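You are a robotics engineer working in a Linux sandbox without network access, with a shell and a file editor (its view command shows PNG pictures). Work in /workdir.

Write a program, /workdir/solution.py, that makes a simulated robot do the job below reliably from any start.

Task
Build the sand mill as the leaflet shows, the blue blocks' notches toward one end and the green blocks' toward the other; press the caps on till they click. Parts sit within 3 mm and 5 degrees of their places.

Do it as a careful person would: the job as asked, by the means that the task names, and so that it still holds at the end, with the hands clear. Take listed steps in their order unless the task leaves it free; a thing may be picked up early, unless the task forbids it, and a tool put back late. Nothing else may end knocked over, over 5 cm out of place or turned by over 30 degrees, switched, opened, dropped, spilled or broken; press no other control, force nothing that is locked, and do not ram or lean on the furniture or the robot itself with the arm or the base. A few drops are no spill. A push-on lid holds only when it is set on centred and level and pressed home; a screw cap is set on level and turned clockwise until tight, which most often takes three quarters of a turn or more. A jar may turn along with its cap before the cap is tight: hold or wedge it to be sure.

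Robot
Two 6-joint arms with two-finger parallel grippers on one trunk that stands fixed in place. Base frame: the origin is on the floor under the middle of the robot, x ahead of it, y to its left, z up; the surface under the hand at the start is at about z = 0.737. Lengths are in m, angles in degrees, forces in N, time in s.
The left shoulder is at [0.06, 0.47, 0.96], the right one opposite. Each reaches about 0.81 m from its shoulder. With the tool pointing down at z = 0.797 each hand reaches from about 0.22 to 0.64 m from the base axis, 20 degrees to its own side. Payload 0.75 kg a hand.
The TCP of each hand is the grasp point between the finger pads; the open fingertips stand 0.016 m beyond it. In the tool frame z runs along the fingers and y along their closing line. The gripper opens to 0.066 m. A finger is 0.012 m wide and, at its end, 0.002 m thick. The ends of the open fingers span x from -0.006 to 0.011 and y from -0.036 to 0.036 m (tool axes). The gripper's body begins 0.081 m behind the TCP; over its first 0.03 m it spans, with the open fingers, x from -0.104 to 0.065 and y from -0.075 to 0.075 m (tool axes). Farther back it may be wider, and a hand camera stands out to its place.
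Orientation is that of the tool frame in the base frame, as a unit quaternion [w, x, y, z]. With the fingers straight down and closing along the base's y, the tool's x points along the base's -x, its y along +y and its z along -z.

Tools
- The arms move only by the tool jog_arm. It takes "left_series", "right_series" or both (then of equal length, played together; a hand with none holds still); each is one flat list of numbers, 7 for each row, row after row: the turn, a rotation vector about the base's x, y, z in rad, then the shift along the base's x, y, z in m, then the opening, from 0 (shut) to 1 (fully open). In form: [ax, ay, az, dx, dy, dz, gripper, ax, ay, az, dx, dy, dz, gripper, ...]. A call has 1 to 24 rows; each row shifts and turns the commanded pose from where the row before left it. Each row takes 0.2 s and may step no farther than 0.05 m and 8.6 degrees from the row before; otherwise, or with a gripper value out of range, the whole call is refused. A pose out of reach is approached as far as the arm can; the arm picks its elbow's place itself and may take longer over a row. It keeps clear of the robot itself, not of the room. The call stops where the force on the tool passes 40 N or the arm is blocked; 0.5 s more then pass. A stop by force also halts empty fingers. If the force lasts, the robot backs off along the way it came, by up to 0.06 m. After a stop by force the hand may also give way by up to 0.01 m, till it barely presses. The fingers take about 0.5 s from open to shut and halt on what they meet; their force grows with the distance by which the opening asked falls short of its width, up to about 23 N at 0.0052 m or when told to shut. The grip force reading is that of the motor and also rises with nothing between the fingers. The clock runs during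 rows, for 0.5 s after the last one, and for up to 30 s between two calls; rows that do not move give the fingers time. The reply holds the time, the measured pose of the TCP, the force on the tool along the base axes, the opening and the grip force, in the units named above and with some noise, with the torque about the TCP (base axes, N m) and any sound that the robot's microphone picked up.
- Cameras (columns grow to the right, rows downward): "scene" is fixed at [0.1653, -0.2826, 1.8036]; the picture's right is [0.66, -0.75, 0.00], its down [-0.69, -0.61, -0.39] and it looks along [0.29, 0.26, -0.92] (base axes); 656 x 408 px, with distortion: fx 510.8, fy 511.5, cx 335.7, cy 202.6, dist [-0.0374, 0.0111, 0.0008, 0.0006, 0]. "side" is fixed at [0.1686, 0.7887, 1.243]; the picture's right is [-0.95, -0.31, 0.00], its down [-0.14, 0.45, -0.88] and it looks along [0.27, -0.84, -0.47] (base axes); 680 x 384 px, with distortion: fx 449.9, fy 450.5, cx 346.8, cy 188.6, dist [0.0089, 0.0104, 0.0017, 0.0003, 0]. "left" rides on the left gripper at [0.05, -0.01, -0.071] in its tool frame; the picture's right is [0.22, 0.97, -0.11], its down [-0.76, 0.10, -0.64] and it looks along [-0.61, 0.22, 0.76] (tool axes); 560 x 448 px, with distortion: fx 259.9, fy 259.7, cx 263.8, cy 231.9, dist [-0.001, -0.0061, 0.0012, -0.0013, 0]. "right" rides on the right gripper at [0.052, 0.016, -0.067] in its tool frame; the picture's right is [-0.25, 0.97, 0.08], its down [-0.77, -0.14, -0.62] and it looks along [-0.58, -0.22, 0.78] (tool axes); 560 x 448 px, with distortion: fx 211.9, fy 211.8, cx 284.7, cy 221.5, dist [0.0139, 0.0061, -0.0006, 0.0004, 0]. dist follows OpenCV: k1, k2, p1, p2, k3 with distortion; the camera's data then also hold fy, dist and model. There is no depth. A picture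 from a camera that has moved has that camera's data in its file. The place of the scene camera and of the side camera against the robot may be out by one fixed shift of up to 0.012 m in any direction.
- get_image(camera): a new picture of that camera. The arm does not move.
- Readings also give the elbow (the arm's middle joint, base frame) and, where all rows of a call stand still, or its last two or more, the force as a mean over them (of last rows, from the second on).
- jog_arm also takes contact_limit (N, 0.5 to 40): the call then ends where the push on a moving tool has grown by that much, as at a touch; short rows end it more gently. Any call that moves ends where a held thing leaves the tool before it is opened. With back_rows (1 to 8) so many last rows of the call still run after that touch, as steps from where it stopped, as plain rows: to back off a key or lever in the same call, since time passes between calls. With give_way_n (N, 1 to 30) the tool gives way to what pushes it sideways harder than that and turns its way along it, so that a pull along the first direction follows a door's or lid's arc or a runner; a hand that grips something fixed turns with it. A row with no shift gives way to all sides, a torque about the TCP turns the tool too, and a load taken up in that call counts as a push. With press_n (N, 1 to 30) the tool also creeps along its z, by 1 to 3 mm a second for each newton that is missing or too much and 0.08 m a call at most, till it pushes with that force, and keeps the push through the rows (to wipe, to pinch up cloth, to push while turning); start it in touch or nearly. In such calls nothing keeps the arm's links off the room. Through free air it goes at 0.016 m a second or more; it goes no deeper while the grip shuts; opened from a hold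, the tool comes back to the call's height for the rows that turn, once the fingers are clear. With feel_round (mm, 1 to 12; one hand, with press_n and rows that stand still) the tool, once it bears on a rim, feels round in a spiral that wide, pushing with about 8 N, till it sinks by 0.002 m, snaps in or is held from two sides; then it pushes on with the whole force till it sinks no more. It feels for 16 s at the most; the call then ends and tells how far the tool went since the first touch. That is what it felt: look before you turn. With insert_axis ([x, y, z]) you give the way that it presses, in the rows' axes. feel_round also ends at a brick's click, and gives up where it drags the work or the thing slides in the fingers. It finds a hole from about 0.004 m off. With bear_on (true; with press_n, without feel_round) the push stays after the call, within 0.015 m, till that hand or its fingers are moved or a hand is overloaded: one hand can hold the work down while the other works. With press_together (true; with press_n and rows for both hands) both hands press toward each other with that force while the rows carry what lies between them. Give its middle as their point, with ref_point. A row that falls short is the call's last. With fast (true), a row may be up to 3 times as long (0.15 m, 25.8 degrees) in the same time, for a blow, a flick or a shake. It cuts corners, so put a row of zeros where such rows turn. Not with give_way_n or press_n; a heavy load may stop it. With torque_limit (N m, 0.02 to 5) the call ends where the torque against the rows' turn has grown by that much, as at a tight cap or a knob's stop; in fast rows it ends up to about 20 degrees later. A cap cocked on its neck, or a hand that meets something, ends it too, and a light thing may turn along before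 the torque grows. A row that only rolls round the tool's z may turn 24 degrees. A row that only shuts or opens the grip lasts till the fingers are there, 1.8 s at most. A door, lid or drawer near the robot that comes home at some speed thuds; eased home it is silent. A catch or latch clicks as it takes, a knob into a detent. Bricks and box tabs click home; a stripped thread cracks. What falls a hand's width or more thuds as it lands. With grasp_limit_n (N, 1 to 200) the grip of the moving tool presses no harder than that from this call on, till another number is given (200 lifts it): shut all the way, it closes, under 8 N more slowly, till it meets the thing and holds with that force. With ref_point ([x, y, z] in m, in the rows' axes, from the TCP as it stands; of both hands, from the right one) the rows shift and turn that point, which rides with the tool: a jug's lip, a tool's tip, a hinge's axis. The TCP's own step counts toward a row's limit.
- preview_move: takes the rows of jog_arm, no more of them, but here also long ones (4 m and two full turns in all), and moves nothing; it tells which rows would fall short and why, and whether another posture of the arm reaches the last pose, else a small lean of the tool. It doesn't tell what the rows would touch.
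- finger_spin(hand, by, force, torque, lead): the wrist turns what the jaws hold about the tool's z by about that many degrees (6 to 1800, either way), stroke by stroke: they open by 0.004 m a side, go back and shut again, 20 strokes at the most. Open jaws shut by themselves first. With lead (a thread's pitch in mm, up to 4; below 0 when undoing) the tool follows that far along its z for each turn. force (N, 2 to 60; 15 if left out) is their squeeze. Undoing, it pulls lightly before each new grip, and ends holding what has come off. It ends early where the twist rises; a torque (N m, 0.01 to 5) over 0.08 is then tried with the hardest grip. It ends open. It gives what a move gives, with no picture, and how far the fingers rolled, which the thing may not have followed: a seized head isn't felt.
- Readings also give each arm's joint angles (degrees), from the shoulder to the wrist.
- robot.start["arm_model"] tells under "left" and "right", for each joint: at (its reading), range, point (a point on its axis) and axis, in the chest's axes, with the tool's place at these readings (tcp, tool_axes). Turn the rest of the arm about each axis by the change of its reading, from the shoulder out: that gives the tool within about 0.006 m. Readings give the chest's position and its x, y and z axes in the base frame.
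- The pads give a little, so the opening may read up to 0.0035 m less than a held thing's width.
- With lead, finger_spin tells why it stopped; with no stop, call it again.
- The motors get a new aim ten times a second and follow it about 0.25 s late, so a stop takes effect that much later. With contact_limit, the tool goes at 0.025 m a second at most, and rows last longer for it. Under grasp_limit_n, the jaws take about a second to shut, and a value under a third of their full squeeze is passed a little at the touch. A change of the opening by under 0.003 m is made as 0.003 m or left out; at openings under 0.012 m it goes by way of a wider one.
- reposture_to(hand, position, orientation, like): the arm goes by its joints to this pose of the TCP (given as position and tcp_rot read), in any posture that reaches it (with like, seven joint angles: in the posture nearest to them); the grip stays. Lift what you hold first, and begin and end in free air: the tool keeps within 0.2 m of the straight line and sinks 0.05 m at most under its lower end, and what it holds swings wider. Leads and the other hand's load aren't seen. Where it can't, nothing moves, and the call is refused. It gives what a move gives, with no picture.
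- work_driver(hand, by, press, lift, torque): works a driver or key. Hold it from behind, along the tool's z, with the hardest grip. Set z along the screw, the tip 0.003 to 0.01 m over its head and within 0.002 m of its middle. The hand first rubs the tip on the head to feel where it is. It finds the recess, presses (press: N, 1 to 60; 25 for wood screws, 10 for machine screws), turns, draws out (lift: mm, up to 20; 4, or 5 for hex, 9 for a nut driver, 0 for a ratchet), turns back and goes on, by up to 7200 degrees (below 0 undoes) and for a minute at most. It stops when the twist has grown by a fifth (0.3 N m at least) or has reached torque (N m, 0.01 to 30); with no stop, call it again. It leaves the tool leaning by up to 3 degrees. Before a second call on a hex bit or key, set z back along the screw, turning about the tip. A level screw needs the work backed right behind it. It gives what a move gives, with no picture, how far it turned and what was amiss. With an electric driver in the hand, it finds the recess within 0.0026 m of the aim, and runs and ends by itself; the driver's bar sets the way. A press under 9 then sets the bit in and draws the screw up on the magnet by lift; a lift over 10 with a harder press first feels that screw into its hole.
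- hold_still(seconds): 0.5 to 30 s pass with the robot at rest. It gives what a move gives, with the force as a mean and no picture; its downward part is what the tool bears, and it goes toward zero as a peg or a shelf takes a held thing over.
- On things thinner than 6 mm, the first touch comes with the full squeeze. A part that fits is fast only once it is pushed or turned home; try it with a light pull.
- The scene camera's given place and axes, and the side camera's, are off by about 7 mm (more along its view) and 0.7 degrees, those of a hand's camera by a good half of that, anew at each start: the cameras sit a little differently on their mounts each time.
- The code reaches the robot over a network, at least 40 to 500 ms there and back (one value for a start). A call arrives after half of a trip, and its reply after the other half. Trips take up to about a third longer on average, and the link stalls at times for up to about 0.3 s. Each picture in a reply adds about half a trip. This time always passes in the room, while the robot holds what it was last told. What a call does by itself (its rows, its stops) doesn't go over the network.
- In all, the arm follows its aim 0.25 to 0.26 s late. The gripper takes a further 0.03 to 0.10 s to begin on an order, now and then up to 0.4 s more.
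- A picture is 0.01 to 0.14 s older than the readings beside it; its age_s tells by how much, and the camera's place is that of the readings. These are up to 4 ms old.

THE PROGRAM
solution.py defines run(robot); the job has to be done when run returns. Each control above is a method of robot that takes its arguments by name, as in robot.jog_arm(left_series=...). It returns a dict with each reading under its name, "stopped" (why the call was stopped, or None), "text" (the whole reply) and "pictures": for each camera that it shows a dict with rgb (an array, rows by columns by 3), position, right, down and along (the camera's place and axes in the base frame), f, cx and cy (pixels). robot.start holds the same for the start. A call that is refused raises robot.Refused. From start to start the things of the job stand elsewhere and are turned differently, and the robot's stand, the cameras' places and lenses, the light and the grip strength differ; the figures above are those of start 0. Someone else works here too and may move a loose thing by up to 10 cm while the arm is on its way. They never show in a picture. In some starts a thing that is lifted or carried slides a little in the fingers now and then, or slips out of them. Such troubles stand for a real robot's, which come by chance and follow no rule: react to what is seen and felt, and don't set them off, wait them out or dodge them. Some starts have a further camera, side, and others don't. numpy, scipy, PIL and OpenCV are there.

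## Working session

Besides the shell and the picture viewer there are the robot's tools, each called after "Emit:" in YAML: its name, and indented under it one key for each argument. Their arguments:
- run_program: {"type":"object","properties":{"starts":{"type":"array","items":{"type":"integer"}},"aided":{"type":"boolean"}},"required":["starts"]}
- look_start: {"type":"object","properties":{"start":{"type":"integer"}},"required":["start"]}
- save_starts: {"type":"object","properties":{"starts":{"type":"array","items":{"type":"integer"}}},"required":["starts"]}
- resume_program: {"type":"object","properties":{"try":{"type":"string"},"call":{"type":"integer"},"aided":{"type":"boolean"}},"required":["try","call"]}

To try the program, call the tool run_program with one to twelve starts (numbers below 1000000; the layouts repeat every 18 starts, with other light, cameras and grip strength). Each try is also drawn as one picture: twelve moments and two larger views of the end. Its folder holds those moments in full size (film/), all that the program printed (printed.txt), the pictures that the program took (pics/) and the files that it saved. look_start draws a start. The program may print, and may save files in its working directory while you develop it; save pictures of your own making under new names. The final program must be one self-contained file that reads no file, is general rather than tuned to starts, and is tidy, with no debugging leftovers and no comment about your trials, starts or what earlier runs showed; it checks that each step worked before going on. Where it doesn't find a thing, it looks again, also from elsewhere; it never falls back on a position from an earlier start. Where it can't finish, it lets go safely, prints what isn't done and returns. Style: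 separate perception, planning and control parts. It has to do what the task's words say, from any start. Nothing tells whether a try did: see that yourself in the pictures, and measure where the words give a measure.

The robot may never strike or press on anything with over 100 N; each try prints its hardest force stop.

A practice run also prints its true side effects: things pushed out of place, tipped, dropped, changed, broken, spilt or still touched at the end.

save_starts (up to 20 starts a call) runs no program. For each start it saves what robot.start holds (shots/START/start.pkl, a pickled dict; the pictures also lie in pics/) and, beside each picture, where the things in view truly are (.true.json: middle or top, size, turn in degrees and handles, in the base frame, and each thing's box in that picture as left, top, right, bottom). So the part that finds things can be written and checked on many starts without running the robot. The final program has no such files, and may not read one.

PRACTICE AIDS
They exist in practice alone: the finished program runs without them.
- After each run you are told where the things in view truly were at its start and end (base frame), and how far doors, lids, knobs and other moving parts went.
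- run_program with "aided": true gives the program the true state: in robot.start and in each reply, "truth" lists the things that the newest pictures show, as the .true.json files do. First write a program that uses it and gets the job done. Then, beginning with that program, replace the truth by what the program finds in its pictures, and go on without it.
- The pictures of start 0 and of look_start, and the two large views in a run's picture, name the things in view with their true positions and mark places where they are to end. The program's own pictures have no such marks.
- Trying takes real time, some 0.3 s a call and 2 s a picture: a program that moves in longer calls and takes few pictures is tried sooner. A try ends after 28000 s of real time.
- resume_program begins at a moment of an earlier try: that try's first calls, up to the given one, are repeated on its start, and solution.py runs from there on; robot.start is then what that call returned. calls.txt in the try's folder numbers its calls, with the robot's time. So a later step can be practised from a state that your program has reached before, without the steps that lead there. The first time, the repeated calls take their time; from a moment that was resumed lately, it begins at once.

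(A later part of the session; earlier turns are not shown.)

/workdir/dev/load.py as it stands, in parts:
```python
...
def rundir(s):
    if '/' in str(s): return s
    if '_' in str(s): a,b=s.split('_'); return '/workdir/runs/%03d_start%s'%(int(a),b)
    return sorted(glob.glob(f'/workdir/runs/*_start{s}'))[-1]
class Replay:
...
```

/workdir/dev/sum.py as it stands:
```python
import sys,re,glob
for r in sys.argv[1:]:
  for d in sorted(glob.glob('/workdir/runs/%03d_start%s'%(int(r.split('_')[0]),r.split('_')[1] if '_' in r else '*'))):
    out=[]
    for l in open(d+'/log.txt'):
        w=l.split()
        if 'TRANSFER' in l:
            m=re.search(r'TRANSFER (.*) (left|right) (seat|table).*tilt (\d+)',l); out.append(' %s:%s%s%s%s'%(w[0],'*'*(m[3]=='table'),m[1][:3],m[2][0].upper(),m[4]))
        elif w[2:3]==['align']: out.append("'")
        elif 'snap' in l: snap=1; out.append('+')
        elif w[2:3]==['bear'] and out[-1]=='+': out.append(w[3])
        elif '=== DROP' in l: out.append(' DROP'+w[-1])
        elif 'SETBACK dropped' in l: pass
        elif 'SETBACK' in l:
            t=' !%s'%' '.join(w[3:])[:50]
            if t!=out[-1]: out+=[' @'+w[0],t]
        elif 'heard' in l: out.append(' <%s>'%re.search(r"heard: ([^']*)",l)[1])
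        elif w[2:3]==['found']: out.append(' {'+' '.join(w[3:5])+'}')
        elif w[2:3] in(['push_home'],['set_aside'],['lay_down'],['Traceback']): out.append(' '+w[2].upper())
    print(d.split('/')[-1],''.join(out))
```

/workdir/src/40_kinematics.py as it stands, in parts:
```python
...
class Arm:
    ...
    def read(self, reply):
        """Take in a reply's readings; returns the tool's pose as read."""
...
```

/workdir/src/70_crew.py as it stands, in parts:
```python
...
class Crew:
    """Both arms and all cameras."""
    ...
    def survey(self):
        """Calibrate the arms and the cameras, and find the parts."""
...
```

Emit:
run_program:
  starts: [126,127,128,129,130,131,132,133,134,135]
  aided: true

```text
start 126: the program ran to its end; ended at 1001 s after 680 calls; force stops 0; side effects: none; picture: runs/023_start126/film.png
truly, at the start (base frame, m): mill base middle [0.377, -0.01, 0.833], turned -62.0 degrees; blue side block middle [0.289, 0.177, 0.763], turned -85.0 degrees; blue side block middle [0.431, 0.239, 0.763], turned 83.0 degrees; green side block middle [0.478, 0.324, 0.776], turned -95.0 degrees; green side block middle [0.634, 0.086, 0.776], turned -90.0 degrees; red paddle wheel middle [0.397, -0.208, 0.789], turned 86.0 degrees; yellow paddle wheel middle [0.39, -0.305, 0.789], turned 86.0 degrees; mill bridge middle [0.613, -0.37, 0.755], turned -53.0 degrees; sand hopper middle [0.511, -0.446, 0.765], turned 68.0 degrees; post cap middle [0.529, 0.256, 0.746], turned 139.0 degrees; post cap middle [0.4, 0.375, 0.746], turned -60.0 degrees; post cap middle [0.612, 0.226, 0.746], turned 66.0 degrees; post cap middle [0.343, 0.298, 0.746], turned -147.0 degrees; wheel rest middle [0.394, -0.253, 0.766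], turned -94.0 degrees; leaflet middle [0.772, 0.054, 0.868], turned -87.0 degrees
truly, at the end (base frame, m): mill base middle [0.363, -0.033, 0.833], turned -80.0 degrees; blue side block middle [0.399, -0.027, 0.779], turned 100.0 degrees; blue side block middle [0.327, -0.039, 0.779], turned 100.0 degrees; green side block middle [0.399, -0.027, 0.845], turned 99.0 degrees; green side block middle [0.327, -0.039, 0.845], turned 99.0 degrees; red paddle wheel middle [0.361, -0.017, 0.797], turned -80.0 degrees; yellow paddle wheel middle [0.365, -0.049, 0.876], turned -81.0 degrees; mill bridge middle [0.363, -0.033, 0.903], turned -81.0 degrees; sand hopper middle [0.364, -0.033, 0.941], turned 99.0 degrees; post cap middle [0.391, 0.019, 0.931], turned 124.0 degrees; post cap middle [0.335, -0.085, 0.931], turned 172.0 degrees; post cap middle [0.32, 0.007, 0.931], turned 15.0 degrees; post cap middle [0.407, -0.073, 0.931], turned 54.0 degrees; wheel rest middle [0.394, -0.254, 0.766], turned -94.0 degrees
truly, parts that move: sand pail handle turns from 93 (shut) to -93 (open) degrees: 93 at the start, 93 to 93 on the way, 93 at the end
Setback: the base isn't where it was
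The sand mill is built.
cpu 112 pics 243 calls 680 setbacks 1

start 127: the program ran to its end; ended at 995 s after 611 calls; force stops 0; side effects: none; picture: runs/023_start127/film.png
truly, at the start (base frame, m): mill base middle [0.486, -0.051, 0.835], turned -20.0 degrees; blue side block middle [0.27, 0.145, 0.77], turned -77.0 degrees; blue side block middle [0.463, 0.111, 0.77], turned -127.0 degrees; green side block middle [0.343, 0.162, 0.782], turned 119.0 degrees; green side block middle [0.597, 0.239, 0.782], turned 166.0 degrees; red paddle wheel middle [0.289, -0.307, 0.794], turned 88.0 degrees; yellow paddle wheel middle [0.286, -0.395, 0.794], turned 88.0 degrees; mill bridge middle [0.456, -0.336, 0.763], turned 135.0 degrees; sand hopper middle [0.386, -0.466, 0.772], turned 102.0 degrees; post cap middle [0.285, 0.002, 0.755], turned 178.0 degrees; post cap middle [0.398, 0.389, 0.755], turned 0.0 degrees; post cap middle [0.568, 0.139, 0.755], turned -127.0 degrees; post cap middle [0.313, 0.288, 0.755], turned 69.0 degrees; wheel rest middle [0.287, -0.349, 0.773], turned -92.0 degrees; leaflet middle [0.777, -0.16, 0.883], turned -91.0 degrees
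truly, at the end (base frame, m): mill base middle [0.375, -0.072, 0.835], turned -91.0 degrees; blue side block middle [0.341, -0.072, 0.785], turned 89.0 degrees; blue side block middle [0.408, -0.073, 0.785], turned 89.0 degrees; green side block middle [0.342, -0.072, 0.845], turned 89.0 degrees; green side block middle [0.408, -0.073, 0.845], turned 89.0 degrees; red paddle wheel middle [0.374, -0.058, 0.802], turned 89.0 degrees; yellow paddle wheel middle [0.374, -0.087, 0.874], turned 89.0 degrees; mill bridge middle [0.375, -0.072, 0.898], turned -91.0 degrees; sand hopper middle [0.375, -0.072, 0.933], turned -91.0 degrees; post cap middle [0.407, -0.115, 0.923], turned 132.0 degrees; post cap middle [0.341, -0.114, 0.923], turned -8.0 degrees; post cap middle [0.409, -0.03, 0.923], turned 135.0 degrees; post cap middle [0.342, -0.029, 0.923], turned -66.0 degrees; wheel rest middle [0.287, -0.35, 0.773], turned -92.0 degrees
truly, parts that move: sand pail handle turns from 93 (shut) to -93 (open) degrees: 93 at the start, 93 to 93 on the way, 93 at the end
Setback: the bridge isn't where it was
The sand mill is built.
cpu 104 pics 225 calls 611 setbacks 1

start 128: the program did not end by itself; ended at 467 s after 227 calls; force stops 0; side effects: mill low is still touched; picture: runs/023_start128/film.png
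truly, at the start (base frame, m): mill base middle [0.504, -0.17, 0.838], turned -11.0 degrees; blue side block middle [0.254, 0.027, 0.772], turned -88.0 degrees; blue side block middle [0.467, 0.001, 0.772], turned 173.0 degrees; green side block middle [0.548, 0.114, 0.785], turned -144.0 degrees; green side block middle [0.428, 0.146, 0.785], turned 3.0 degrees; red paddle wheel middle [0.329, -0.296, 0.797], turned 90.0 degrees; yellow paddle wheel middle [0.329, -0.386, 0.797], turned 90.0 degrees; mill bridge middle [0.519, -0.359, 0.765], turned -136.0 degrees; sand hopper middle [0.562, -0.5, 0.774], turned 132.0 degrees; post cap middle [0.462, 0.362, 0.757], turned -2.0 degrees; post cap middle [0.443, 0.221, 0.757], turned 24.0 degrees; post cap middle [0.306, 0.289, 0.757], turned 5.0 degrees; post cap middle [0.261, 0.131, 0.757], turned -125.0 degrees; wheel rest middle [0.329, -0.338, 0.775], turned -90.0 degrees
truly, at the end (base frame, m): mill base middle [0.367, -0.105, 0.838], turned -26.0 degrees; blue side block middle [0.351, -0.134, 0.963], turned -27.0 degrees; blue side block middle [0.467, 0.001, 0.772], turned 173.0 degrees; green side block middle [0.548, 0.114, 0.785], turned -144.0 degrees; green side block middle [0.428, 0.146, 0.785], turned 3.0 degrees; red paddle wheel middle [0.329, -0.296, 0.797], turned 90.0 degrees; yellow paddle wheel middle [0.329, -0.386, 0.797], turned 90.0 degrees; mill bridge middle [0.519, -0.359, 0.765], turned -136.0 degrees; sand hopper middle [0.562, -0.5, 0.774], turned 132.0 degrees; post cap middle [0.462, 0.362, 0.757], turned -2.0 degrees; post cap middle [0.443, 0.221, 0.757], turned 24.0 degrees; post cap middle [0.306, 0.289, 0.757], turned 5.0 degrees; post cap middle [0.261, 0.131, 0.757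], turned -125.0 degrees; wheel rest middle [0.329, -0.338, 0.775], turned -90.0 degrees

start 129: the program ran to its end; ended at 1218 s after 801 calls; force stops 0; side effects: none; picture: runs/023_start129/film.png
truly, at the start (base frame, m): mill base middle [0.394, -0.065, 0.84], turned 97.0 degrees; blue side block middle [0.309, 0.228, 0.77], turned -57.0 degrees; blue side block middle [0.393, 0.169, 0.77], turned 86.0 degrees; green side block middle [0.437, 0.218, 0.783], turned -86.0 degrees; green side block middle [0.53, 0.075, 0.783], turned -86.0 degrees; red paddle wheel middle [0.335, -0.259, 0.796], turned 95.0 degrees; yellow paddle wheel middle [0.344, -0.356, 0.796], turned 95.0 degrees; mill bridge middle [0.559, -0.313, 0.761], turned 9.0 degrees; sand hopper middle [0.563, -0.52, 0.772], turned 113.0 degrees; post cap middle [0.34, 0.495, 0.753], turned 133.0 degrees; post cap middle [0.495, 0.286, 0.753], turned 97.0 degrees; post cap middle [0.318, 0.096, 0.753], turned -173.0 degrees; post cap middle [0.556, 0.155, 0.753], turned 151.0 degrees; wheel rest middle [0.339, -0.305, 0.773], turned -85.0 degrees; leaflet middle [0.733, 0.012, 0.869], turned -83.0 degrees
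truly, at the end (base frame, m): mill base middle [0.399, -0.059, 0.84], turned 101.0 degrees; blue side block middle [0.435, -0.053, 0.786], turned 101.0 degrees; blue side block middle [0.363, -0.067, 0.786], turned 101.0 degrees; green side block middle [0.435, -0.052, 0.852], turned 101.0 degrees; green side block middle [0.363, -0.066, 0.852], turned 100.0 degrees; red paddle wheel middle [0.396, -0.043, 0.804], turned 101.0 degrees; yellow paddle wheel middle [0.404, -0.075, 0.883], turned -79.0 degrees; mill bridge middle [0.399, -0.06, 0.909], turned 100.0 degrees; sand hopper middle [0.4, -0.059, 0.948], turned 100.0 degrees; post cap middle [0.354, -0.02, 0.937], turned 178.0 degrees; post cap middle [0.443, -0.098, 0.937], turned 128.0 degrees; post cap middle [0.371, -0.112, 0.937], turned -114.0 degrees; post cap middle [0.426, -0.007, 0.937], turned 147.0 degrees; wheel rest middle [0.339, -0.306, 0.773], turned -84.0 degrees
truly, parts that move: sand pail handle turns from 93 (shut) to -93 (open) degrees: 93 at the start, 93 to 93 on the way, 93 at the end
Setback: left arm: the part slipped out of the fingers
Setback: right arm: the part slipped out of the fingers
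The sand mill is built.
cpu 138 pics 284 calls 801 setbacks 2

start 130: the program ran to its end; ended at 1004 s after 763 calls; force stops 0; side effects: none; picture: runs/023_start130/film.png
truly, at the start (base frame, m): mill base middle [0.508, -0.058, 0.834], turned -52.0 degrees; blue side block middle [0.619, 0.274, 0.769], turned 157.0 degrees; blue side block middle [0.351, 0.128, 0.769], turned -86.0 degrees; green side block middle [0.458, 0.168, 0.781], turned 83.0 degrees; green side block middle [0.618, 0.175, 0.781], turned -88.0 degrees; red paddle wheel middle [0.452, -0.243, 0.793], turned 89.0 degrees; yellow paddle wheel middle [0.449, -0.333, 0.793], turned 89.0 degrees; mill bridge middle [0.628, -0.306, 0.762], turned 103.0 degrees; sand hopper middle [0.565, -0.479, 0.771], turned -30.0 degrees; post cap middle [0.481, 0.322, 0.754], turned -44.0 degrees; post cap middle [0.56, 0.343, 0.754], turned -119.0 degrees; post cap middle [0.763, 0.303, 0.754], turned -21.0 degrees; post cap middle [0.356, 0.415, 0.754], turned 117.0 degrees; wheel rest middle [0.45, -0.286, 0.772], turned -91.0 degrees
truly, at the end (base frame, m): mill base middle [0.393, -0.059, 0.834], turned -100.0 degrees; blue side block middle [0.426, -0.065, 0.784], turned 80.0 degrees; blue side block middle [0.361, -0.054, 0.784], turned 79.0 degrees; green side block middle [0.427, -0.066, 0.845], turned 80.0 degrees; green side block middle [0.361, -0.054, 0.845], turned 80.0 degrees; red paddle wheel middle [0.395, -0.045, 0.801], turned -100.0 degrees; yellow paddle wheel middle [0.39, -0.075, 0.873], turned -100.0 degrees; mill bridge middle [0.393, -0.06, 0.897], turned 80.0 degrees; sand hopper middle [0.393, -0.06, 0.933], turned 79.0 degrees; post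 cap middle [0.434, -0.023, 0.923], turned 119.0 degrees; post cap middle [0.418, -0.107, 0.923], turned -126.0 degrees; post cap middle [0.368, -0.011, 0.923], turned -89.0 degrees; post cap middle [0.353, -0.095, 0.923], turned -116.0 degrees; wheel rest middle [0.45, -0.286, 0.772], turned -91.0 degrees
truly, parts that move: sand pail handle turns from 93 (shut) to -93 (open) degrees: 93 at the start, 93 to 93 on the way, 93 at the end
Setback: the base hasn't followed the hand
The sand mill is built.
cpu 110 pics 297 calls 763 setbacks 1

start 131: the program ran to its end; ended at 1140 s after 693 calls; force stops 0; side effects: none; picture: runs/023_start131/film.png
truly, at the start (base frame, m): mill base middle [0.409, -0.168, 0.835], turned -110.0 degrees; blue side block middle [0.497, 0.059, 0.765], turned -56.0 degrees; blue side block middle [0.367, 0.078, 0.765], turned 104.0 degrees; green side block middle [0.315, 0.059, 0.778], turned -90.0 degrees; green side block middle [0.643, 0.127, 0.778], turned 69.0 degrees; red paddle wheel middle [0.325, -0.398, 0.791], turned 74.0 degrees; yellow paddle wheel middle [0.298, -0.491, 0.791], turned 74.0 degrees; mill bridge middle [0.553, -0.266, 0.756], turned -98.0 degrees; sand hopper middle [0.54, -0.469, 0.767], turned 156.0 degrees; post cap middle [0.369, 0.307, 0.748], turned 103.0 degrees; post cap middle [0.425, 0.226, 0.748], turned -77.0 degrees; post cap middle [0.323, 0.237, 0.748], turned 35.0 degrees; post cap middle [0.611, -0.128, 0.748], turned 46.0 degrees; wheel rest middle [0.313, -0.442, 0.768], turned -106.0 degrees; leaflet middle [0.795, -0.26, 0.868], turned -97.0 degrees
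truly, at the end (base frame, m): mill base middle [0.319, -0.006, 0.835], turned -89.0 degrees; blue side block middle [0.356, -0.006, 0.781], turned 91.0 degrees; blue side block middle [0.283, -0.008, 0.781], turned 91.0 degrees; green side block middle [0.356, -0.006, 0.847], turned 92.0 degrees; green side block middle [0.283, -0.007, 0.847], turned 91.0 degrees; red paddle wheel middle [0.319, 0.01, 0.799], turned 92.0 degrees; yellow paddle wheel middle [0.321, -0.023, 0.878], turned -89.0 degrees; mill bridge middle [0.32, -0.006, 0.904], turned -88.0 degrees; sand hopper middle [0.32, -0.007, 0.943], turned -88.0 degrees; post cap middle [0.284, -0.054, 0.932], turned -33.0 degrees; post cap middle [0.354, 0.041, 0.932], turned -44.0 degrees; post cap middle [0.357, -0.052, 0.932], turned 59.0 degrees; post cap middle [0.282, 0.039, 0.932], turned 73.0 degrees; wheel rest middle [0.312, -0.442, 0.768], turned -107.0 degrees
truly, parts that move: sand pail handle turns from 93 (shut) to -93 (open) degrees: 93 at the start, 93 to 93 on the way, 93 at the end
Setback: the hopper isn't where it was
Setback: the hopper has slid too far in the fingers
The sand mill is built.
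cpu 118 pics 247 calls 693 setbacks 2

start 132: the program ran to its end; ended at 1087 s after 708 calls; force stops 0; side effects: none; picture: runs/023_start132/film.png
truly, at the start (base frame, m): mill base middle [0.507, -0.17, 0.836], turned -5.0 degrees; blue side block middle [0.311, -0.053, 0.764], turned 86.0 degrees; blue side block middle [0.528, -0.01, 0.764], turned 108.0 degrees; green side block middle [0.387, 0.09, 0.777], turned -100.0 degrees; green side block middle [0.525, 0.181, 0.777], turned 112.0 degrees; red paddle wheel middle [0.321, -0.251, 0.791], turned 90.0 degrees; yellow paddle wheel middle [0.321, -0.35, 0.791], turned 90.0 degrees; mill bridge middle [0.508, -0.338, 0.756], turned -179.0 degrees; sand hopper middle [0.521, -0.462, 0.766], turned -169.0 degrees; post cap middle [0.422, 0.344, 0.746], turned 138.0 degrees; post cap middle [0.55, 0.322, 0.746], turned -163.0 degrees; post cap middle [0.495, 0.323, 0.746], turned -30.0 degrees; post cap middle [0.328, 0.394, 0.746], turned -9.0 degrees; wheel rest middle [0.321, -0.298, 0.767], turned -90.0 degrees
truly, at the end (base frame, m): mill base middle [0.38, -0.05, 0.836], turned -24.0 degrees; blue side block middle [0.395, -0.017, 0.78], turned -24.0 degrees; blue side block middle [0.365, -0.085, 0.78], turned -24.0 degrees; green side block middle [0.365, -0.085, 0.848], turned -24.0 degrees; green side block middle [0.395, -0.017, 0.848], turned -24.0 degrees; red paddle wheel middle [0.396, -0.057, 0.799], turned 156.0 degrees; yellow paddle wheel middle [0.365, -0.044, 0.88], turned 156.0 degrees; mill bridge middle [0.38, -0.051, 0.907], turned 156.0 degrees; sand hopper middle [0.379, -0.051, 0.946], turned -24.0 degrees; post cap middle [0.408, -0.104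, 0.935], turned 38.0 degrees; post cap middle [0.352, 0.003, 0.935], turned 21.0 degrees; post cap middle [0.321, -0.065, 0.935], turned -139.0 degrees; post cap middle [0.439, -0.036, 0.935], turned 169.0 degrees; wheel rest middle [0.321, -0.298, 0.767], turned -90.0 degrees
truly, parts that move: sand pail handle turns from 93 (shut) to -93 (open) degrees: 93 at the start, 93 to 93 on the way, 93 at the end
The sand mill is built.
cpu 109 pics 260 calls 708 setbacks 0

start 133: the program ran to its end; ended at 987 s after 594 calls; force stops 0; side effects: none; picture: runs/023_start133/film.png
truly, at the start (base frame, m): mill base middle [0.426, -0.114, 0.828], turned -86.0 degrees; blue side block middle [0.314, 0.074, 0.761], turned -78.0 degrees; blue side block middle [0.564, 0.107, 0.761], turned 177.0 degrees; green side block middle [0.417, 0.372, 0.774], turned 62.0 degrees; green side block middle [0.582, -0.134, 0.774], turned 49.0 degrees; red paddle wheel middle [0.329, -0.279, 0.786], turned 92.0 degrees; yellow paddle wheel middle [0.332, -0.371, 0.786], turned 92.0 degrees; mill bridge middle [0.606, -0.317, 0.753], turned 107.0 degrees; sand hopper middle [0.415, -0.485, 0.763], turned 12.0 degrees; post cap middle [0.369, 0.138, 0.745], turned -69.0 degrees; post cap middle [0.529, -0.016, 0.745], turned -100.0 degrees; post cap middle [0.529, 0.228, 0.745], turned 89.0 degrees; post cap middle [0.486, 0.182, 0.745], turned 101.0 degrees; wheel rest middle [0.331, -0.322, 0.764], turned -88.0 degrees
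truly, at the end (base frame, m): mill base middle [0.34, -0.027, 0.828], turned -100.0 degrees; blue side block middle [0.306, -0.021, 0.777], turned 80.0 degrees; blue side block middle [0.374, -0.033, 0.777], turned 79.0 degrees; green side block middle [0.374, -0.034, 0.839], turned 79.0 degrees; green side block middle [0.306, -0.021, 0.839], turned 80.0 degrees; red paddle wheel middle [0.343, -0.012, 0.794], turned 80.0 degrees; yellow paddle wheel middle [0.337, -0.043, 0.869], turned -100.0 degrees; mill bridge middle [0.34, -0.027, 0.894], turned 80.0 degrees; sand hopper middle [0.341, -0.026, 0.93], turned -100.0 degrees; post cap middle [0.366, -0.077, 0.92], turned -56.0 degrees; post cap middle [0.314, 0.023, 0.92], turned -77.0 degrees; post cap middle [0.382, 0.01, 0.92], turned -50.0 degrees; post cap middle [0.298, -0.064, 0.92], turned -39.0 degrees; wheel rest middle [0.33, -0.323, 0.764], turned -88.0 degrees
truly, parts that move: sand pail handle turns from 93 (shut) to -93 (open) degrees: 93 at the start, 93 to 93 on the way, 93 at the end
The sand mill is built.
cpu 90 pics 220 calls 594 setbacks 0

start 134: the program ran to its end; ended at 1015 s after 633 calls; force stops 0; side effects: none; picture: runs/023_start134/film.png
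truly, at the start (base frame, m): mill base middle [0.448, -0.061, 0.839], turned 5.0 degrees; blue side block middle [0.346, 0.109, 0.77], turned -97.0 degrees; blue side block middle [0.567, 0.085, 0.77], turned -99.0 degrees; green side block middle [0.524, 0.25, 0.783], turned 81.0 degrees; green side block middle [0.277, 0.249, 0.783], turned 71.0 degrees; red paddle wheel middle [0.335, -0.236, 0.796], turned 90.0 degrees; yellow paddle wheel middle [0.336, -0.33, 0.796], turned 90.0 degrees; mill bridge middle [0.628, -0.31, 0.762], turned -86.0 degrees; sand hopper middle [0.425, -0.481, 0.772], turned 96.0 degrees; post cap middle [0.629, 0.147, 0.754], turned 37.0 degrees; post cap middle [0.627, 0.285, 0.754], turned 42.0 degrees; post cap middle [0.587, 0.19, 0.754], turned -100.0 degrees; post cap middle [0.466, 0.415, 0.754], turned -4.0 degrees; wheel rest middle [0.336, -0.28, 0.773], turned -90.0 degrees
truly, at the end (base frame, m): mill base middle [0.37, -0.076, 0.839], turned -26.0 degrees; blue side block middle [0.354, -0.108, 0.786], turned 154.0 degrees; blue side block middle [0.385, -0.045, 0.786], turned 154.0 degrees; green side block middle [0.385, -0.045, 0.85], turned 154.0 degrees; green side block middle [0.354, -0.109, 0.85], turned 154.0 degrees; red paddle wheel middle [0.356, -0.069, 0.804], turned 154.0 degrees; yellow paddle wheel middle [0.384, -0.084, 0.88], turned 154.0 degrees; mill bridge middle [0.37, -0.077, 0.906], turned -26.0 degrees; sand hopper middle [0.369, -0.077, 0.943], turned -26.0 degrees; post cap middle [0.314, -0.088, 0.933], turned 20.0 degrees; post cap middle [0.344, -0.025, 0.933], turned 48.0 degrees; post cap middle [0.395, -0.128, 0.933], turned -78.0 degrees; post cap middle [0.426, -0.064, 0.933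], turned -114.0 degrees; wheel rest middle [0.336, -0.28, 0.773], turned -90.0 degrees; sand pail handle middle [0.678, -0.521, 0.88], turned to 93.0 degrees (shut 93.0, open -93.0)
truly, parts that move: sand pail handle turns from 93 (shut) to -93 (open) degrees: 93 at the start, 93 to 93 on the way, 93 at the end
Setback: the cap isn't where it was
The sand mill is built.
cpu 101 pics 231 calls 633 setbacks 1

start 135: the program ran to its end; ended at 957 s after 660 calls; force stops 0; side effects: none; picture: runs/023_start135/film.png
truly, at the start (base frame, m): mill base middle [0.293, -0.219, 0.85], turned 170.0 degrees; blue side block middle [0.514, -0.06, 0.776], turned -85.0 degrees; blue side block middle [0.405, 0.11, 0.776], turned 48.0 degrees; green side block middle [0.454, -0.068, 0.789], turned 94.0 degrees; green side block middle [0.278, 0.136, 0.789], turned 96.0 degrees; red paddle wheel middle [0.314, -0.42, 0.803], turned 89.0 degrees; yellow paddle wheel middle [0.312, -0.521, 0.803], turned 89.0 degrees; mill bridge middle [0.469, -0.491, 0.767], turned 165.0 degrees; sand hopper middle [0.506, -0.65, 0.778], turned 169.0 degrees; post cap middle [0.462, 0.052, 0.758], turned -61.0 degrees; post cap middle [0.486, 0.21, 0.758], turned 97.0 degrees; post cap middle [0.53, 0.121, 0.758], turned 98.0 degrees; post cap middle [0.383, 0.295, 0.758], turned -146.0 degrees; wheel rest middle [0.313, -0.468, 0.779], turned -91.0 degrees; leaflet middle [0.687, -0.228, 0.891], turned -98.0 degrees
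truly, at the end (base frame, m): mill base middle [0.282, -0.079, 0.85], turned 85.0 degrees; blue side block middle [0.245, -0.076, 0.793], turned -95.0 degrees; blue side block middle [0.32, -0.082, 0.793], turned -95.0 degrees; green side block middle [0.244, -0.075, 0.861], turned -95.0 degrees; green side block middle [0.32, -0.082, 0.861], turned -95.0 degrees; red paddle wheel middle [0.28, -0.096, 0.812], turned -95.0 degrees; yellow paddle wheel middle [0.283, -0.061, 0.894], turned -95.0 degrees; mill bridge middle [0.282, -0.078, 0.922], turned 85.0 degrees; sand hopper middle [0.283, -0.078, 0.962], turned -95.0 degrees; post cap middle [0.325, -0.034, 0.951], turned -79.0 degrees; post cap middle [0.249, -0.027, 0.951], turned -105.0 degrees; post cap middle [0.316, -0.131, 0.951], turned 111.0 degrees; post cap middle [0.24, -0.124, 0.951], turned 44.0 degrees; wheel rest middle [0.313, -0.468, 0.779], turned -91.0 degrees
truly, parts that move: sand pail handle turns from 93 (shut) to -93 (open) degrees: 93 at the start, 93 to 93 on the way, 93 at the end
The sand mill is built.
cpu 97 pics 248 calls 660 setbacks 0
```

```bash
cd /workdir && python3 dev/sum.py 23
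```

```text
023_start126  70:*basL60 @75 !the base isn't where it was {True 0} 99:*basL60 118:*basL60 140:*basL60 161:*bluL14 181:bluL56' 220:*bluL15 241:bluL56' 280:redR4' 316:greL30' 357:*greL40 377:greL15' 419:yelR1' 451:briR15' 487:capL35'+18 540:capL35'+18 575:capL15'+12 610:capL15'+12 646:hopR14'
023_start127  70:*basL60 93:bluL30' 135:*bluL0 156:bluL56' 194:redR8' 225:greL30'' 270:greL15' 307:yelR5' 341:briR0 @346 !the bridge isn't where it was {True 0} 369:briR0' 402:capR0'+12 435:capL35'+12 468:capL34''+18 536:capL35'+18 578:hopR0'
Traceback (most recent call last):
  File "/workdir/dev/sum.py", line 5, in <module>
    for l in open(d+'/log.txt'):
             ~~~~^^^^^^^^^^^^^^
FileNotFoundError: [Errno 2] No such file or directory: '/workdir/runs/023_start128/log.txt'
```

```bash
cd /workdir && ls -la --time-style=full-iso runs/023_start128 | head; cat runs/023_start128/printed.txt | tail; tail -8 runs/023_start128/calls.txt | cut -c1-200; ls -la --time-style=full-iso runs/023_start128/pics | tail -3; ls -ld --time-style=full-iso runs/023_start12[6789]/calls.txt; free -m; dmesg 2>/dev/null | tail -5; cat /sys/fs/cgroup/memory.max /sys/fs/cgroup/memory.peak /sys/fs/cgroup/memory.events 2>/dev/null
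```

```text
total 1856
drwxr-xr-x  4 agent agent    4096 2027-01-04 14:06:13.794503130 +0000 .
drwxr-xr-x 75 agent agent    4096 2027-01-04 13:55:32.138476066 +0000 ..
-rw-r--r--  1 agent agent    4802 1970-01-01 00:00:00.000000000 +0000 calls.txt
drwxr-xr-x  2 agent agent    4096 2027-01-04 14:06:13.622503123 +0000 film
-rw-r--r--  1 agent agent 1738295 1970-01-01 00:00:00.000000000 +0000 film.png
drwxr-xr-x  2 agent agent    4096 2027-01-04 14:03:40.256235057 +0000 pics
-rw-r--r--  1 agent agent       0 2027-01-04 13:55:32.462476080 +0000 printed.txt
-rw-r--r--  1 agent agent  133436 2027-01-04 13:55:32.147741654 +0000 solution.py
220 453.9 s jog_arm
221 454.2 s get_image
222 455.9 s jog_arm
223 457.9 s jog_arm
224 458.3 s get_image
225 464.3 s jog_arm
226 466.3 s jog_arm
227 467.3 s reposture_to
-rw-r--r-- 1 agent agent 292097 1970-01-01 00:00:00.000000000 +0000 257_left.png
-rw-r--r-- 1 agent agent    275 1970-01-01 00:00:00.000000000 +0000 261_left.json
-rw-r--r-- 1 agent agent 272864 1970-01-01 00:00:00.000000000 +0000 261_left.png
-rw-r--r-- 1 agent agent 14341 1970-01-01 00:00:00.000000000 +0000 runs/023_start126/calls.txt
-rw-r--r-- 1 agent agent 12883 1970-01-01 00:00:00.000000000 +0000 runs/023_start127/calls.txt
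-rw-r--r-- 1 agent agent  4802 1970-01-01 00:00:00.000000000 +0000 runs/023_start128/calls.txt
-rw-r--r-- 1 agent agent 17028 1970-01-01 00:00:00.000000000 +0000 runs/023_start129/calls.txt
               total        used        free      shared  buff/cache   available
Mem:            3984         370        3418          13         436        3614
Swap:              0           0           0
```

```bash
cd /workdir && sed -n 1,30p src/10_geometry.py; sed -n '/^class Solid/,$p' src/10_geometry.py
```

```text
import contextlib
import copy
import functools
import itertools
import re

import cv2
import numpy as np
from scipy import ndimage
from scipy.spatial import ConvexHull
from scipy.spatial.transform import Rotation

MM = 0.001
DEG = np.pi / 180
UP = np.array([0.0, 0.0, 1.0])
HANDS = ("left", "right")
TABLE_LEVEL = 0.737    # roughly; the survey measures it


# =====================================================================================
# Geometry: poses are 4 x 4 matrices; a twist is a turn and a shift in the base's axes
# =====================================================================================

def pose(rotation=None, position=(0.0, 0.0, 0.0)):
    rotation = np.eye(3) if rotation is None else np.asarray(rotation)
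    position = np.asarray(position, float)
    result = np.zeros(np.broadcast_shapes(rotation.shape[:-2], position.shape[:-1]) + (4, 4))
    result[..., :3, :3], result[..., :3, 3], result[..., 3, 3] = rotation, position, 1.0
    return result

class Solid:
    """A convex piece of one paint, given by its corners in mm."""

    def __init__(self, corners, paint):
        points = np.asarray(corners, float) * MM
        hull = ConvexHull(points)
        self.paint = paint
        self.corners = points[hull.vertices]
        self.planes = hull.equations[np.unique(hull.equations.round(6), axis=0, return_index=True)[1]]
        self.low, self.high = points.min(0), points.max(0)
        self.centre = (self.low + self.high) / 2
        self.radius = norm(points - self.centre).max()
        facet, side = np.nonzero(hull.neighbors > np.arange(len(hull.simplices))[:, None])
        normals = hull.equations[np.stack([facet, hull.neighbors[facet, side]], 1), :3]
        ends = np.stack([hull.simplices[facet, (side + k) % 3] for k in (1, 2)], 1)
        bent = np.sum(normals[:, 0] * normals[:, 1], 1) < 0.99999
        self.edges, self.edge_normals = points[ends[bent]], normals[bent]

    def hit(self, origin, rays):
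        """Where unit rays enter the solid: their indices, distances and the faces' normals."""
        to_centre = self.centre - origin
        near = np.nonzero(to_centre @ to_centre - (rays @ to_centre) ** 2 < self.radius ** 2)[0]
        slope = rays[near] @ self.planes[:, :3].T
        slope[slope == 0] = 1e-12
        crossing = -(self.planes[:, :3] @ origin + self.planes[:, 3]) / slope
        entries = np.where(slope < 0, crossing, -np.inf)
        entry = entries.max(1)
        met = (entry > 0) & (entry < np.where(slope > 0, crossing, np.inf).min(1))
        return near[met], entry[met], self.planes[entries[met].argmax(1), :3]


def box(xs, ys, zs, paint):
    return Solid(list(itertools.product(xs, ys, zs)), paint)


def prism(outline, ys, paint):
    return Solid([(x, y, z) for x, z in outline for y in ys], paint)


def lathe(profile, paint, at=(0, 0, 0), axis=2, sides=24):
    """A turned piece from (radius, height) pairs."""
    angles = np.arange(sides) * 2 * np.pi / sides
    points = np.array([(r * np.cos(a), r * np.sin(a), h) for r, h in profile for a in angles])
    return Solid(np.roll(points, axis - 2, axis=1) + at, paint)


class Shape:
    """Solids that make up one rigid thing."""

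    CELL = 2 * MM
    RANGE = 50 * MM

    def __init__(self, solids, spacing=7 * MM):
        self.solids, self.spacing = solids, spacing
        self.corners = np.vstack([solid.corners for solid in solids])
        self.low, self.high = self.corners.min(0), self.corners.max(0)
        self.centre = (self.low + self.high) / 2
        self.outline = np.array(list(itertools.product(*zip(self.low, self.high))))

    def field(self):
        """A grid of the distances to the surface, negative inside, good up to RANGE."""
        ticks = [np.arange(low - self.RANGE, high + self.RANGE + self.CELL, self.CELL, dtype=np.float32)
                 for low, high in zip(self.low, self.high)]
        x, y, z = axes = np.meshgrid(*ticks, indexing="ij", sparse=True)
        field = np.full([len(tick) for tick in ticks], self.RANGE, np.float32)
        for solid in self.solids:
            beyond = np.sqrt(sum(np.maximum(np.maximum(low - axis, axis - high), 0) ** 2
                                 for axis, low, high in zip(axes, solid.low.tolist(), solid.high.tolist())))
            faces = functools.reduce(np.maximum, (a * x + b * y + (c * z + d) for a, b, c, d in solid.planes.tolist()))
            field = np.minimum(field, np.where(faces > 0, np.maximum(faces, beyond), faces))
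        return field

    def distance(self, points):
        cells = np.moveaxis((points - (self.low - self.RANGE)) / self.CELL, -1, 0)
        result = self.field.take(np.ravel_multi_index((cells + 0.5).astype(int), self.field.shape, mode="clip"))
        close = abs(result) < 6 * self.CELL
        result[close] = ndimage.map_coordinates(self.field, cells[:, close], order=1)
        return result

    def skin(self):
        """Points spread over the surface, corners and edges first."""
        edges = np.vstack([solid.edges for solid in self.solids])
        faces = np.argwhere(abs(self.field) <= self.CELL / 2) * self.CELL + self.low - self.RANGE
        points = np.vstack([self.corners, np.linspace(edges[:, 0], edges[:, 1], 30).reshape(-1, 3), faces])
        points = points[self.distance(points) > -self.CELL]
        return points[np.unique(np.floor(points / self.spacing), axis=0, return_index=True)[1]]


class Numbers:
    """Numbers that a fit may change."""

    def __init__(self, *values):
        self.values = np.array(values, float)
        self.freedom = len(values)

    def nudge(self, step):
        self.values = self.values + step


class Posed:
    """Something with a pose that a fit may change."""

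    freedom = 6

    def __init__(self, frame):
        self.frame = frame

    def nudge(self, step):
        self.frame = twisted(self.frame, step)


class Body(Posed):
    """A shape at a pose, in a size that it may share with others."""

    def __init__(self, shape, frame, size=Numbers(1.0)):
        super().__init__(frame)
        self.shape, self.size = shape, size

    @property
    def scale(self):
        return self.size.values[0]

    @property
    def middle(self):
        return self.place(self.shape.centre[None])[..., 0, :]

    def place(self, points):
        return carry(self.frame, points * self.scale)

    def distance(self, points):
        return self.scale * self.shape.distance((points - self.frame[:3, 3]) @ (self.frame[:3, :3] / self.scale))

    def rough_distance(self, points):
        local = (points - self.frame[:3, 3]) @ self.frame[:3, :3]
        return norm(local - local.clip(self.shape.low * self.scale, self.shape.high * self.scale))

    def at(self, frame):
        return Body(self.shape, frame, self.size)
```

```bash
cd /workdir && export OMP_NUM_THREADS=1 OPENBLAS_NUM_THREADS=1; sed -n '/^class Outline/,$p' src/30_views.py; cat > /tmp/a.py <<'E'
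import tracemalloc,gc
exec(open('/workdir/dev/load.py').read())
r=Replay(rundir('23_126')); tracemalloc.start(2)
c=Crew(r); c.survey(); print([x>>20 for x in tracemalloc.get_traced_memory()])
for s in tracemalloc.take_snapshot().statistics('traceback')[:6]: print(s.size>>20,s.count,[(f.filename[-14:],f.lineno) for f in s.traceback])
gc.collect(); print([x>>20 for x in tracemalloc.get_traced_memory()])
E
python3 /tmp/a.py
```

```text
class Outline:
    """Points along those edges of a body that a view should show, and where it shows them."""

    def __init__(self, view, body, bodies, spacing):
        self.view, self.body = view, body
        bodies = [body] + [other for other in bodies + view.robot if other is not body]
        self.points, self.tangents = self._sample(spacing)
        eye = view.frame[:3, 3]
        sight = self.places() - eye
        across = unit(np.cross(sight, self.tangents @ body.frame[:3, :3].T)) * 0.6 / view.focal[0]
        rays = unit(np.vstack([unit(sight) - across, unit(sight) + across]))
        depth, owner, paint, normal = (np.stack(np.split(found, 2)) for found in trace(bodies, eye, rays))
        beyond = (depth - norm(sight)) / norm(sight) * view.focal[0]
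        own = (owner == 0) & (abs(beyond) < 4)
        crease = np.sum(normal[0] * normal[1], 1) < 0.6
        step = (beyond.max(0) > 12) | (paint[0] != paint[1])
        keep = own.any(0) & (beyond.min(0) > -4) & (crease | step)
        keep &= ~np.isin(paint, (BLACK, OTHER)).all(0)
        self.points, self.tangents = self.points[keep], self.tangents[keep]
        self.paints, self.leniency = paint[:, keep], np.where(owner == 0, 0.05, 0.4)[:, keep]
        self.found, self.normals = np.zeros((2, len(self.points), 2))
        self.quality = np.zeros(len(self.points))

    def _sample(self, spacing):
        view, body = self.view, self.body
        solids = [solid for solid in body.shape.solids if solid.paint != OTHER]
        edges = np.vstack([solid.edges for solid in solids])
        normals = np.vstack([solid.edge_normals for solid in solids])
        eye = (view.frame[:3, 3] - body.frame[:3, 3]) @ body.frame[:3, :3] / body.scale
        facing = np.einsum("ekj,ej->ek", normals, eye - edges[:, 0]) > 0
        sharp = np.sum(normals[:, 0] * normals[:, 1], 1) < 0.75
        edges = edges[(facing[:, 0] != facing[:, 1]) | (sharp & facing.any(1))]
        ranges = norm(edges - eye)
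        spans = norm(np.diff(unit(edges - eye), axis=1)[:, 0]) * view.focal[0] / spacing
        ends = np.cumsum(spans)
        marks = np.arange(0.5, spans.sum(), max(1.0, spans.sum() * spacing / 2700))
        index = np.searchsorted(ends, marks)
        part = 1 - (ends[index] - marks) / spans[index]
        part = part * ranges[index, 0] / (part * ranges[index, 0] + (1 - part) * ranges[index, 1])
        runs = edges[index, 1] - edges[index, 0]
        points = edges[index, 0] + part[:, None] * runs
        shown = view.shows(view.project(body.place(points)))
        return points[shown], unit(runs[shown])

    def places(self):
        return self.body.place(self.points)

    def search(self, reach):
        """Look up to so many pixels across each edge for a step between the right colours."""
        if not len(self.points):
            return
        view, places = self.view, self.places()
        pixels = view.project(places)
        along = unit(view.project(places + 1e-5 * self.tangents @ self.body.frame[:3, :3].T) - pixels)
        self.normals = np.column_stack([-along[:, 1], along[:, 0]])
        offsets = np.arange(-int(2 * reach) - 4, int(2 * reach) + 5) / 2
        line = pixels[:, None] + offsets[:, None] * self.normals[:, None]
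        colour = np.mean([view.colours(line + side * along[:, None]) for side in (-1, 0, 1)], 0)
        change = colour[:, 2:] - colour[:, :-2]
        slope = np.sqrt((change @ (0.3, 0.59, 0.11)) ** 2 + 0.15 * np.sum(change ** 2, -1))
        before, here, after = slope[:, 2:-4], slope[:, 3:-3], slope[:, 4:-2]
        score = (here >= before) & (here > after) * view.shows(line[:, 4:-4])
        score = score * here ** 2 / (here ** 2 + 16) * (here / (here.max(1, keepdims=True) + 1e-6)) ** 0.5
        sides = colour[:, 1:-7], colour[:, 7:-1]
        for side, beside in enumerate(sides):
            paint, opposite = self.paints[side], self.paints[1 - side]
            known = (paint >= 0) & (paint != OTHER)
            alike = likeness(beside, np.where(known, paint, opposite)[:, None], view.table_tint)
            alike = np.where(known[:, None], alike, 1 - alike)
            alike *= (paint != HOLE)[:, None] | (beside.sum(-1) < 0.75 * sides[1 - side].sum(-1))
            score = score * (alike + (1 - alike) * self.leniency[side][:, None])
        best = (score * np.exp(-0.5 * (offsets[4:-4] / reach) ** 2)).argmax(1)
        pick = np.arange(len(best)), best
        peak = (before - after)[pick] / np.minimum((before - 2 * here + after)[pick], -1e-6) / 4
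        self.found = pixels + (offsets[4:-4][best] + peak.clip(-0.25, 0.25))[:, None] * self.normals
        self.quality = score[pick] * np.where(self.paints[0] == self.paints[1], 0.5, 1.0)

    def misses(self):
        return np.sum((self.found - self.view.project(self.places())) * self.normals, 1)

    def gradients(self):
        """How each point's pixel moves across its edge for a shift of the point."""
        local = (self.places() - self.view.frame[:3, 3]) @ self.view.frame[:3, :3]
        depth = np.maximum(local[:, 2:], 5 * MM)
        lateral = self.normals * self.view.focal / depth
        ahead = -np.sum(lateral * local[:, :2] / depth, 1)
        return np.column_stack([lateral, ahead]) @ self.view.frame[:3, :3].T

    def confirmed(self):
        """For each point on a border between two colours, whether the picture bears it out."""
        borders = self.paints[0] != self.paints[1]
        leeway = 0.75 + 0.4 * MM * norm(self.gradients())
        return ((abs(self.misses()) < leeway) & (self.quality > 0.15))[borders]

    def match(self):
        """The share of the borders that the picture bears out; low also if there are few."""
        confirmed = self.confirmed()
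        return confirmed.sum() / (len(confirmed) + 3)


class Belief:
    """What is known of some things besides the pictures: misses() should be about 0, give or take 1."""

    def __init__(self, things, misses):
        self.things, self.misses = things, misses

    def rows(self, slots, width):
        before = self.misses()
        rows = np.zeros((len(before), width))
        for thing in (thing for thing in self.things if thing in slots):
            for column, step in enumerate(1e-6 * np.eye(thing.freedom), slots[thing].start):
                thing.nudge(step)
                rows[:, column] = (before - self.misses()) / 1e-6
                thing.nudge(-step)
        return rows


def spreads(turns, shifts):
    return np.concatenate([np.ones(3) * turns * DEG, np.ones(3) * shifts * MM])


def near_values(numbers, values, spread):
    return Belief([numbers], lambda: (values - numbers.values) / spread)


def near_pose(thing, frame, spread, anchor=None):
    """That a thing is near a pose, which may be given in an anchor's frame."""
    if anchor is None:
        return Belief([thing], lambda: twist_between(thing.frame, frame) / spread)
    return Belief([thing, anchor], lambda: twist_between(inverse(anchor.frame) @ thing.frame, frame) / spread)


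def edge_rows(outline, slots, width, tolerance, focus):
    """An outline's least-squares rows. Stray points count little, and a long outline's errors are partly shared."""
    misses, gradients, places = outline.misses(), outline.gradients(), outline.places()
    stress = np.ones(len(places)) if focus is None else 0.03 + 1 / (1 + (norm(places - focus) / (35 * MM)) ** 4)
    noise = 0.9 * tolerance * np.sqrt(1 + stress.sum() / 100)
    weights = np.sqrt(outline.quality * stress) / (1 + (misses / tolerance) ** 2) / noise
    rows = np.zeros((len(misses), width))
    for thing, sign in ((outline.body, 1), (outline.view, -1)):
        if thing in slots:
            rows[:, slots[thing]] = sign * np.hstack([np.cross(places - thing.frame[:3, 3], gradients), gradients])
    if outline.body.size in slots:
        rows[:, slots[outline.body.size].start] = np.sum(gradients * (places - outline.body.frame[:3, 3]), 1)
    return rows * weights[:, None], misses * weights


def fit(pairs, bodies, beliefs, reaches=(8, 4, 2), focus=None):
    """Change the first thing of each belief till the edges match for each pair of a view and a body.

    The bodies hide one another. With a focus, the edges near that point count most. Returns the pairs' outlines.
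    """
    slots, width = {}, 0
    for thing in dict.fromkeys(belief.things[0] for belief in beliefs):
        slots[thing] = slice(width, width + thing.freedom)
        width += thing.freedom
    for reach in reaches:
        outlines = [Outline(view, body, bodies, 3.0 if focus is None and body.shape is not CAP.shape else 1.5) for view, body in pairs]
        for outline in outlines:
            outline.search(reach)
        known = np.vstack([belief.rows(slots, width) for belief in beliefs])
        for tolerance in reach * np.array([0.9, 0.6, 0.4, 0.3]):
            seen = [edge_rows(outline, slots, width, tolerance, focus) for outline in outlines if len(outline.points)]
            rows = np.vstack([known] + [rows for rows, _ in seen])
            misses = np.concatenate([belief.misses() for belief in beliefs] + [misses for _, misses in seen])
            step = np.linalg.solve(rows.T @ rows, rows.T @ misses)
            for thing, slot in slots.items():
                thing.nudge(step[slot])
    return outlines
[41, 248]
30 18 [('3/functools.py', 1025), ('10_geometry.py', 155)]
5 4 [('_kinematics.py', 68), ('rc/30_views.py', 13)]
3 2 [('rc/45_world.py', 18), ('e_base_impl.py', 733)]
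1 27 [('3/functools.py', 1025), ('rc/22_kinds.py', 116)]
0 4 [('src/70_crew.py', 61), ('rc/45_world.py', 497)]
0 3 [('src/70_crew.py', 86), ('rc/45_world.py', 56)]
[41, 248]
```

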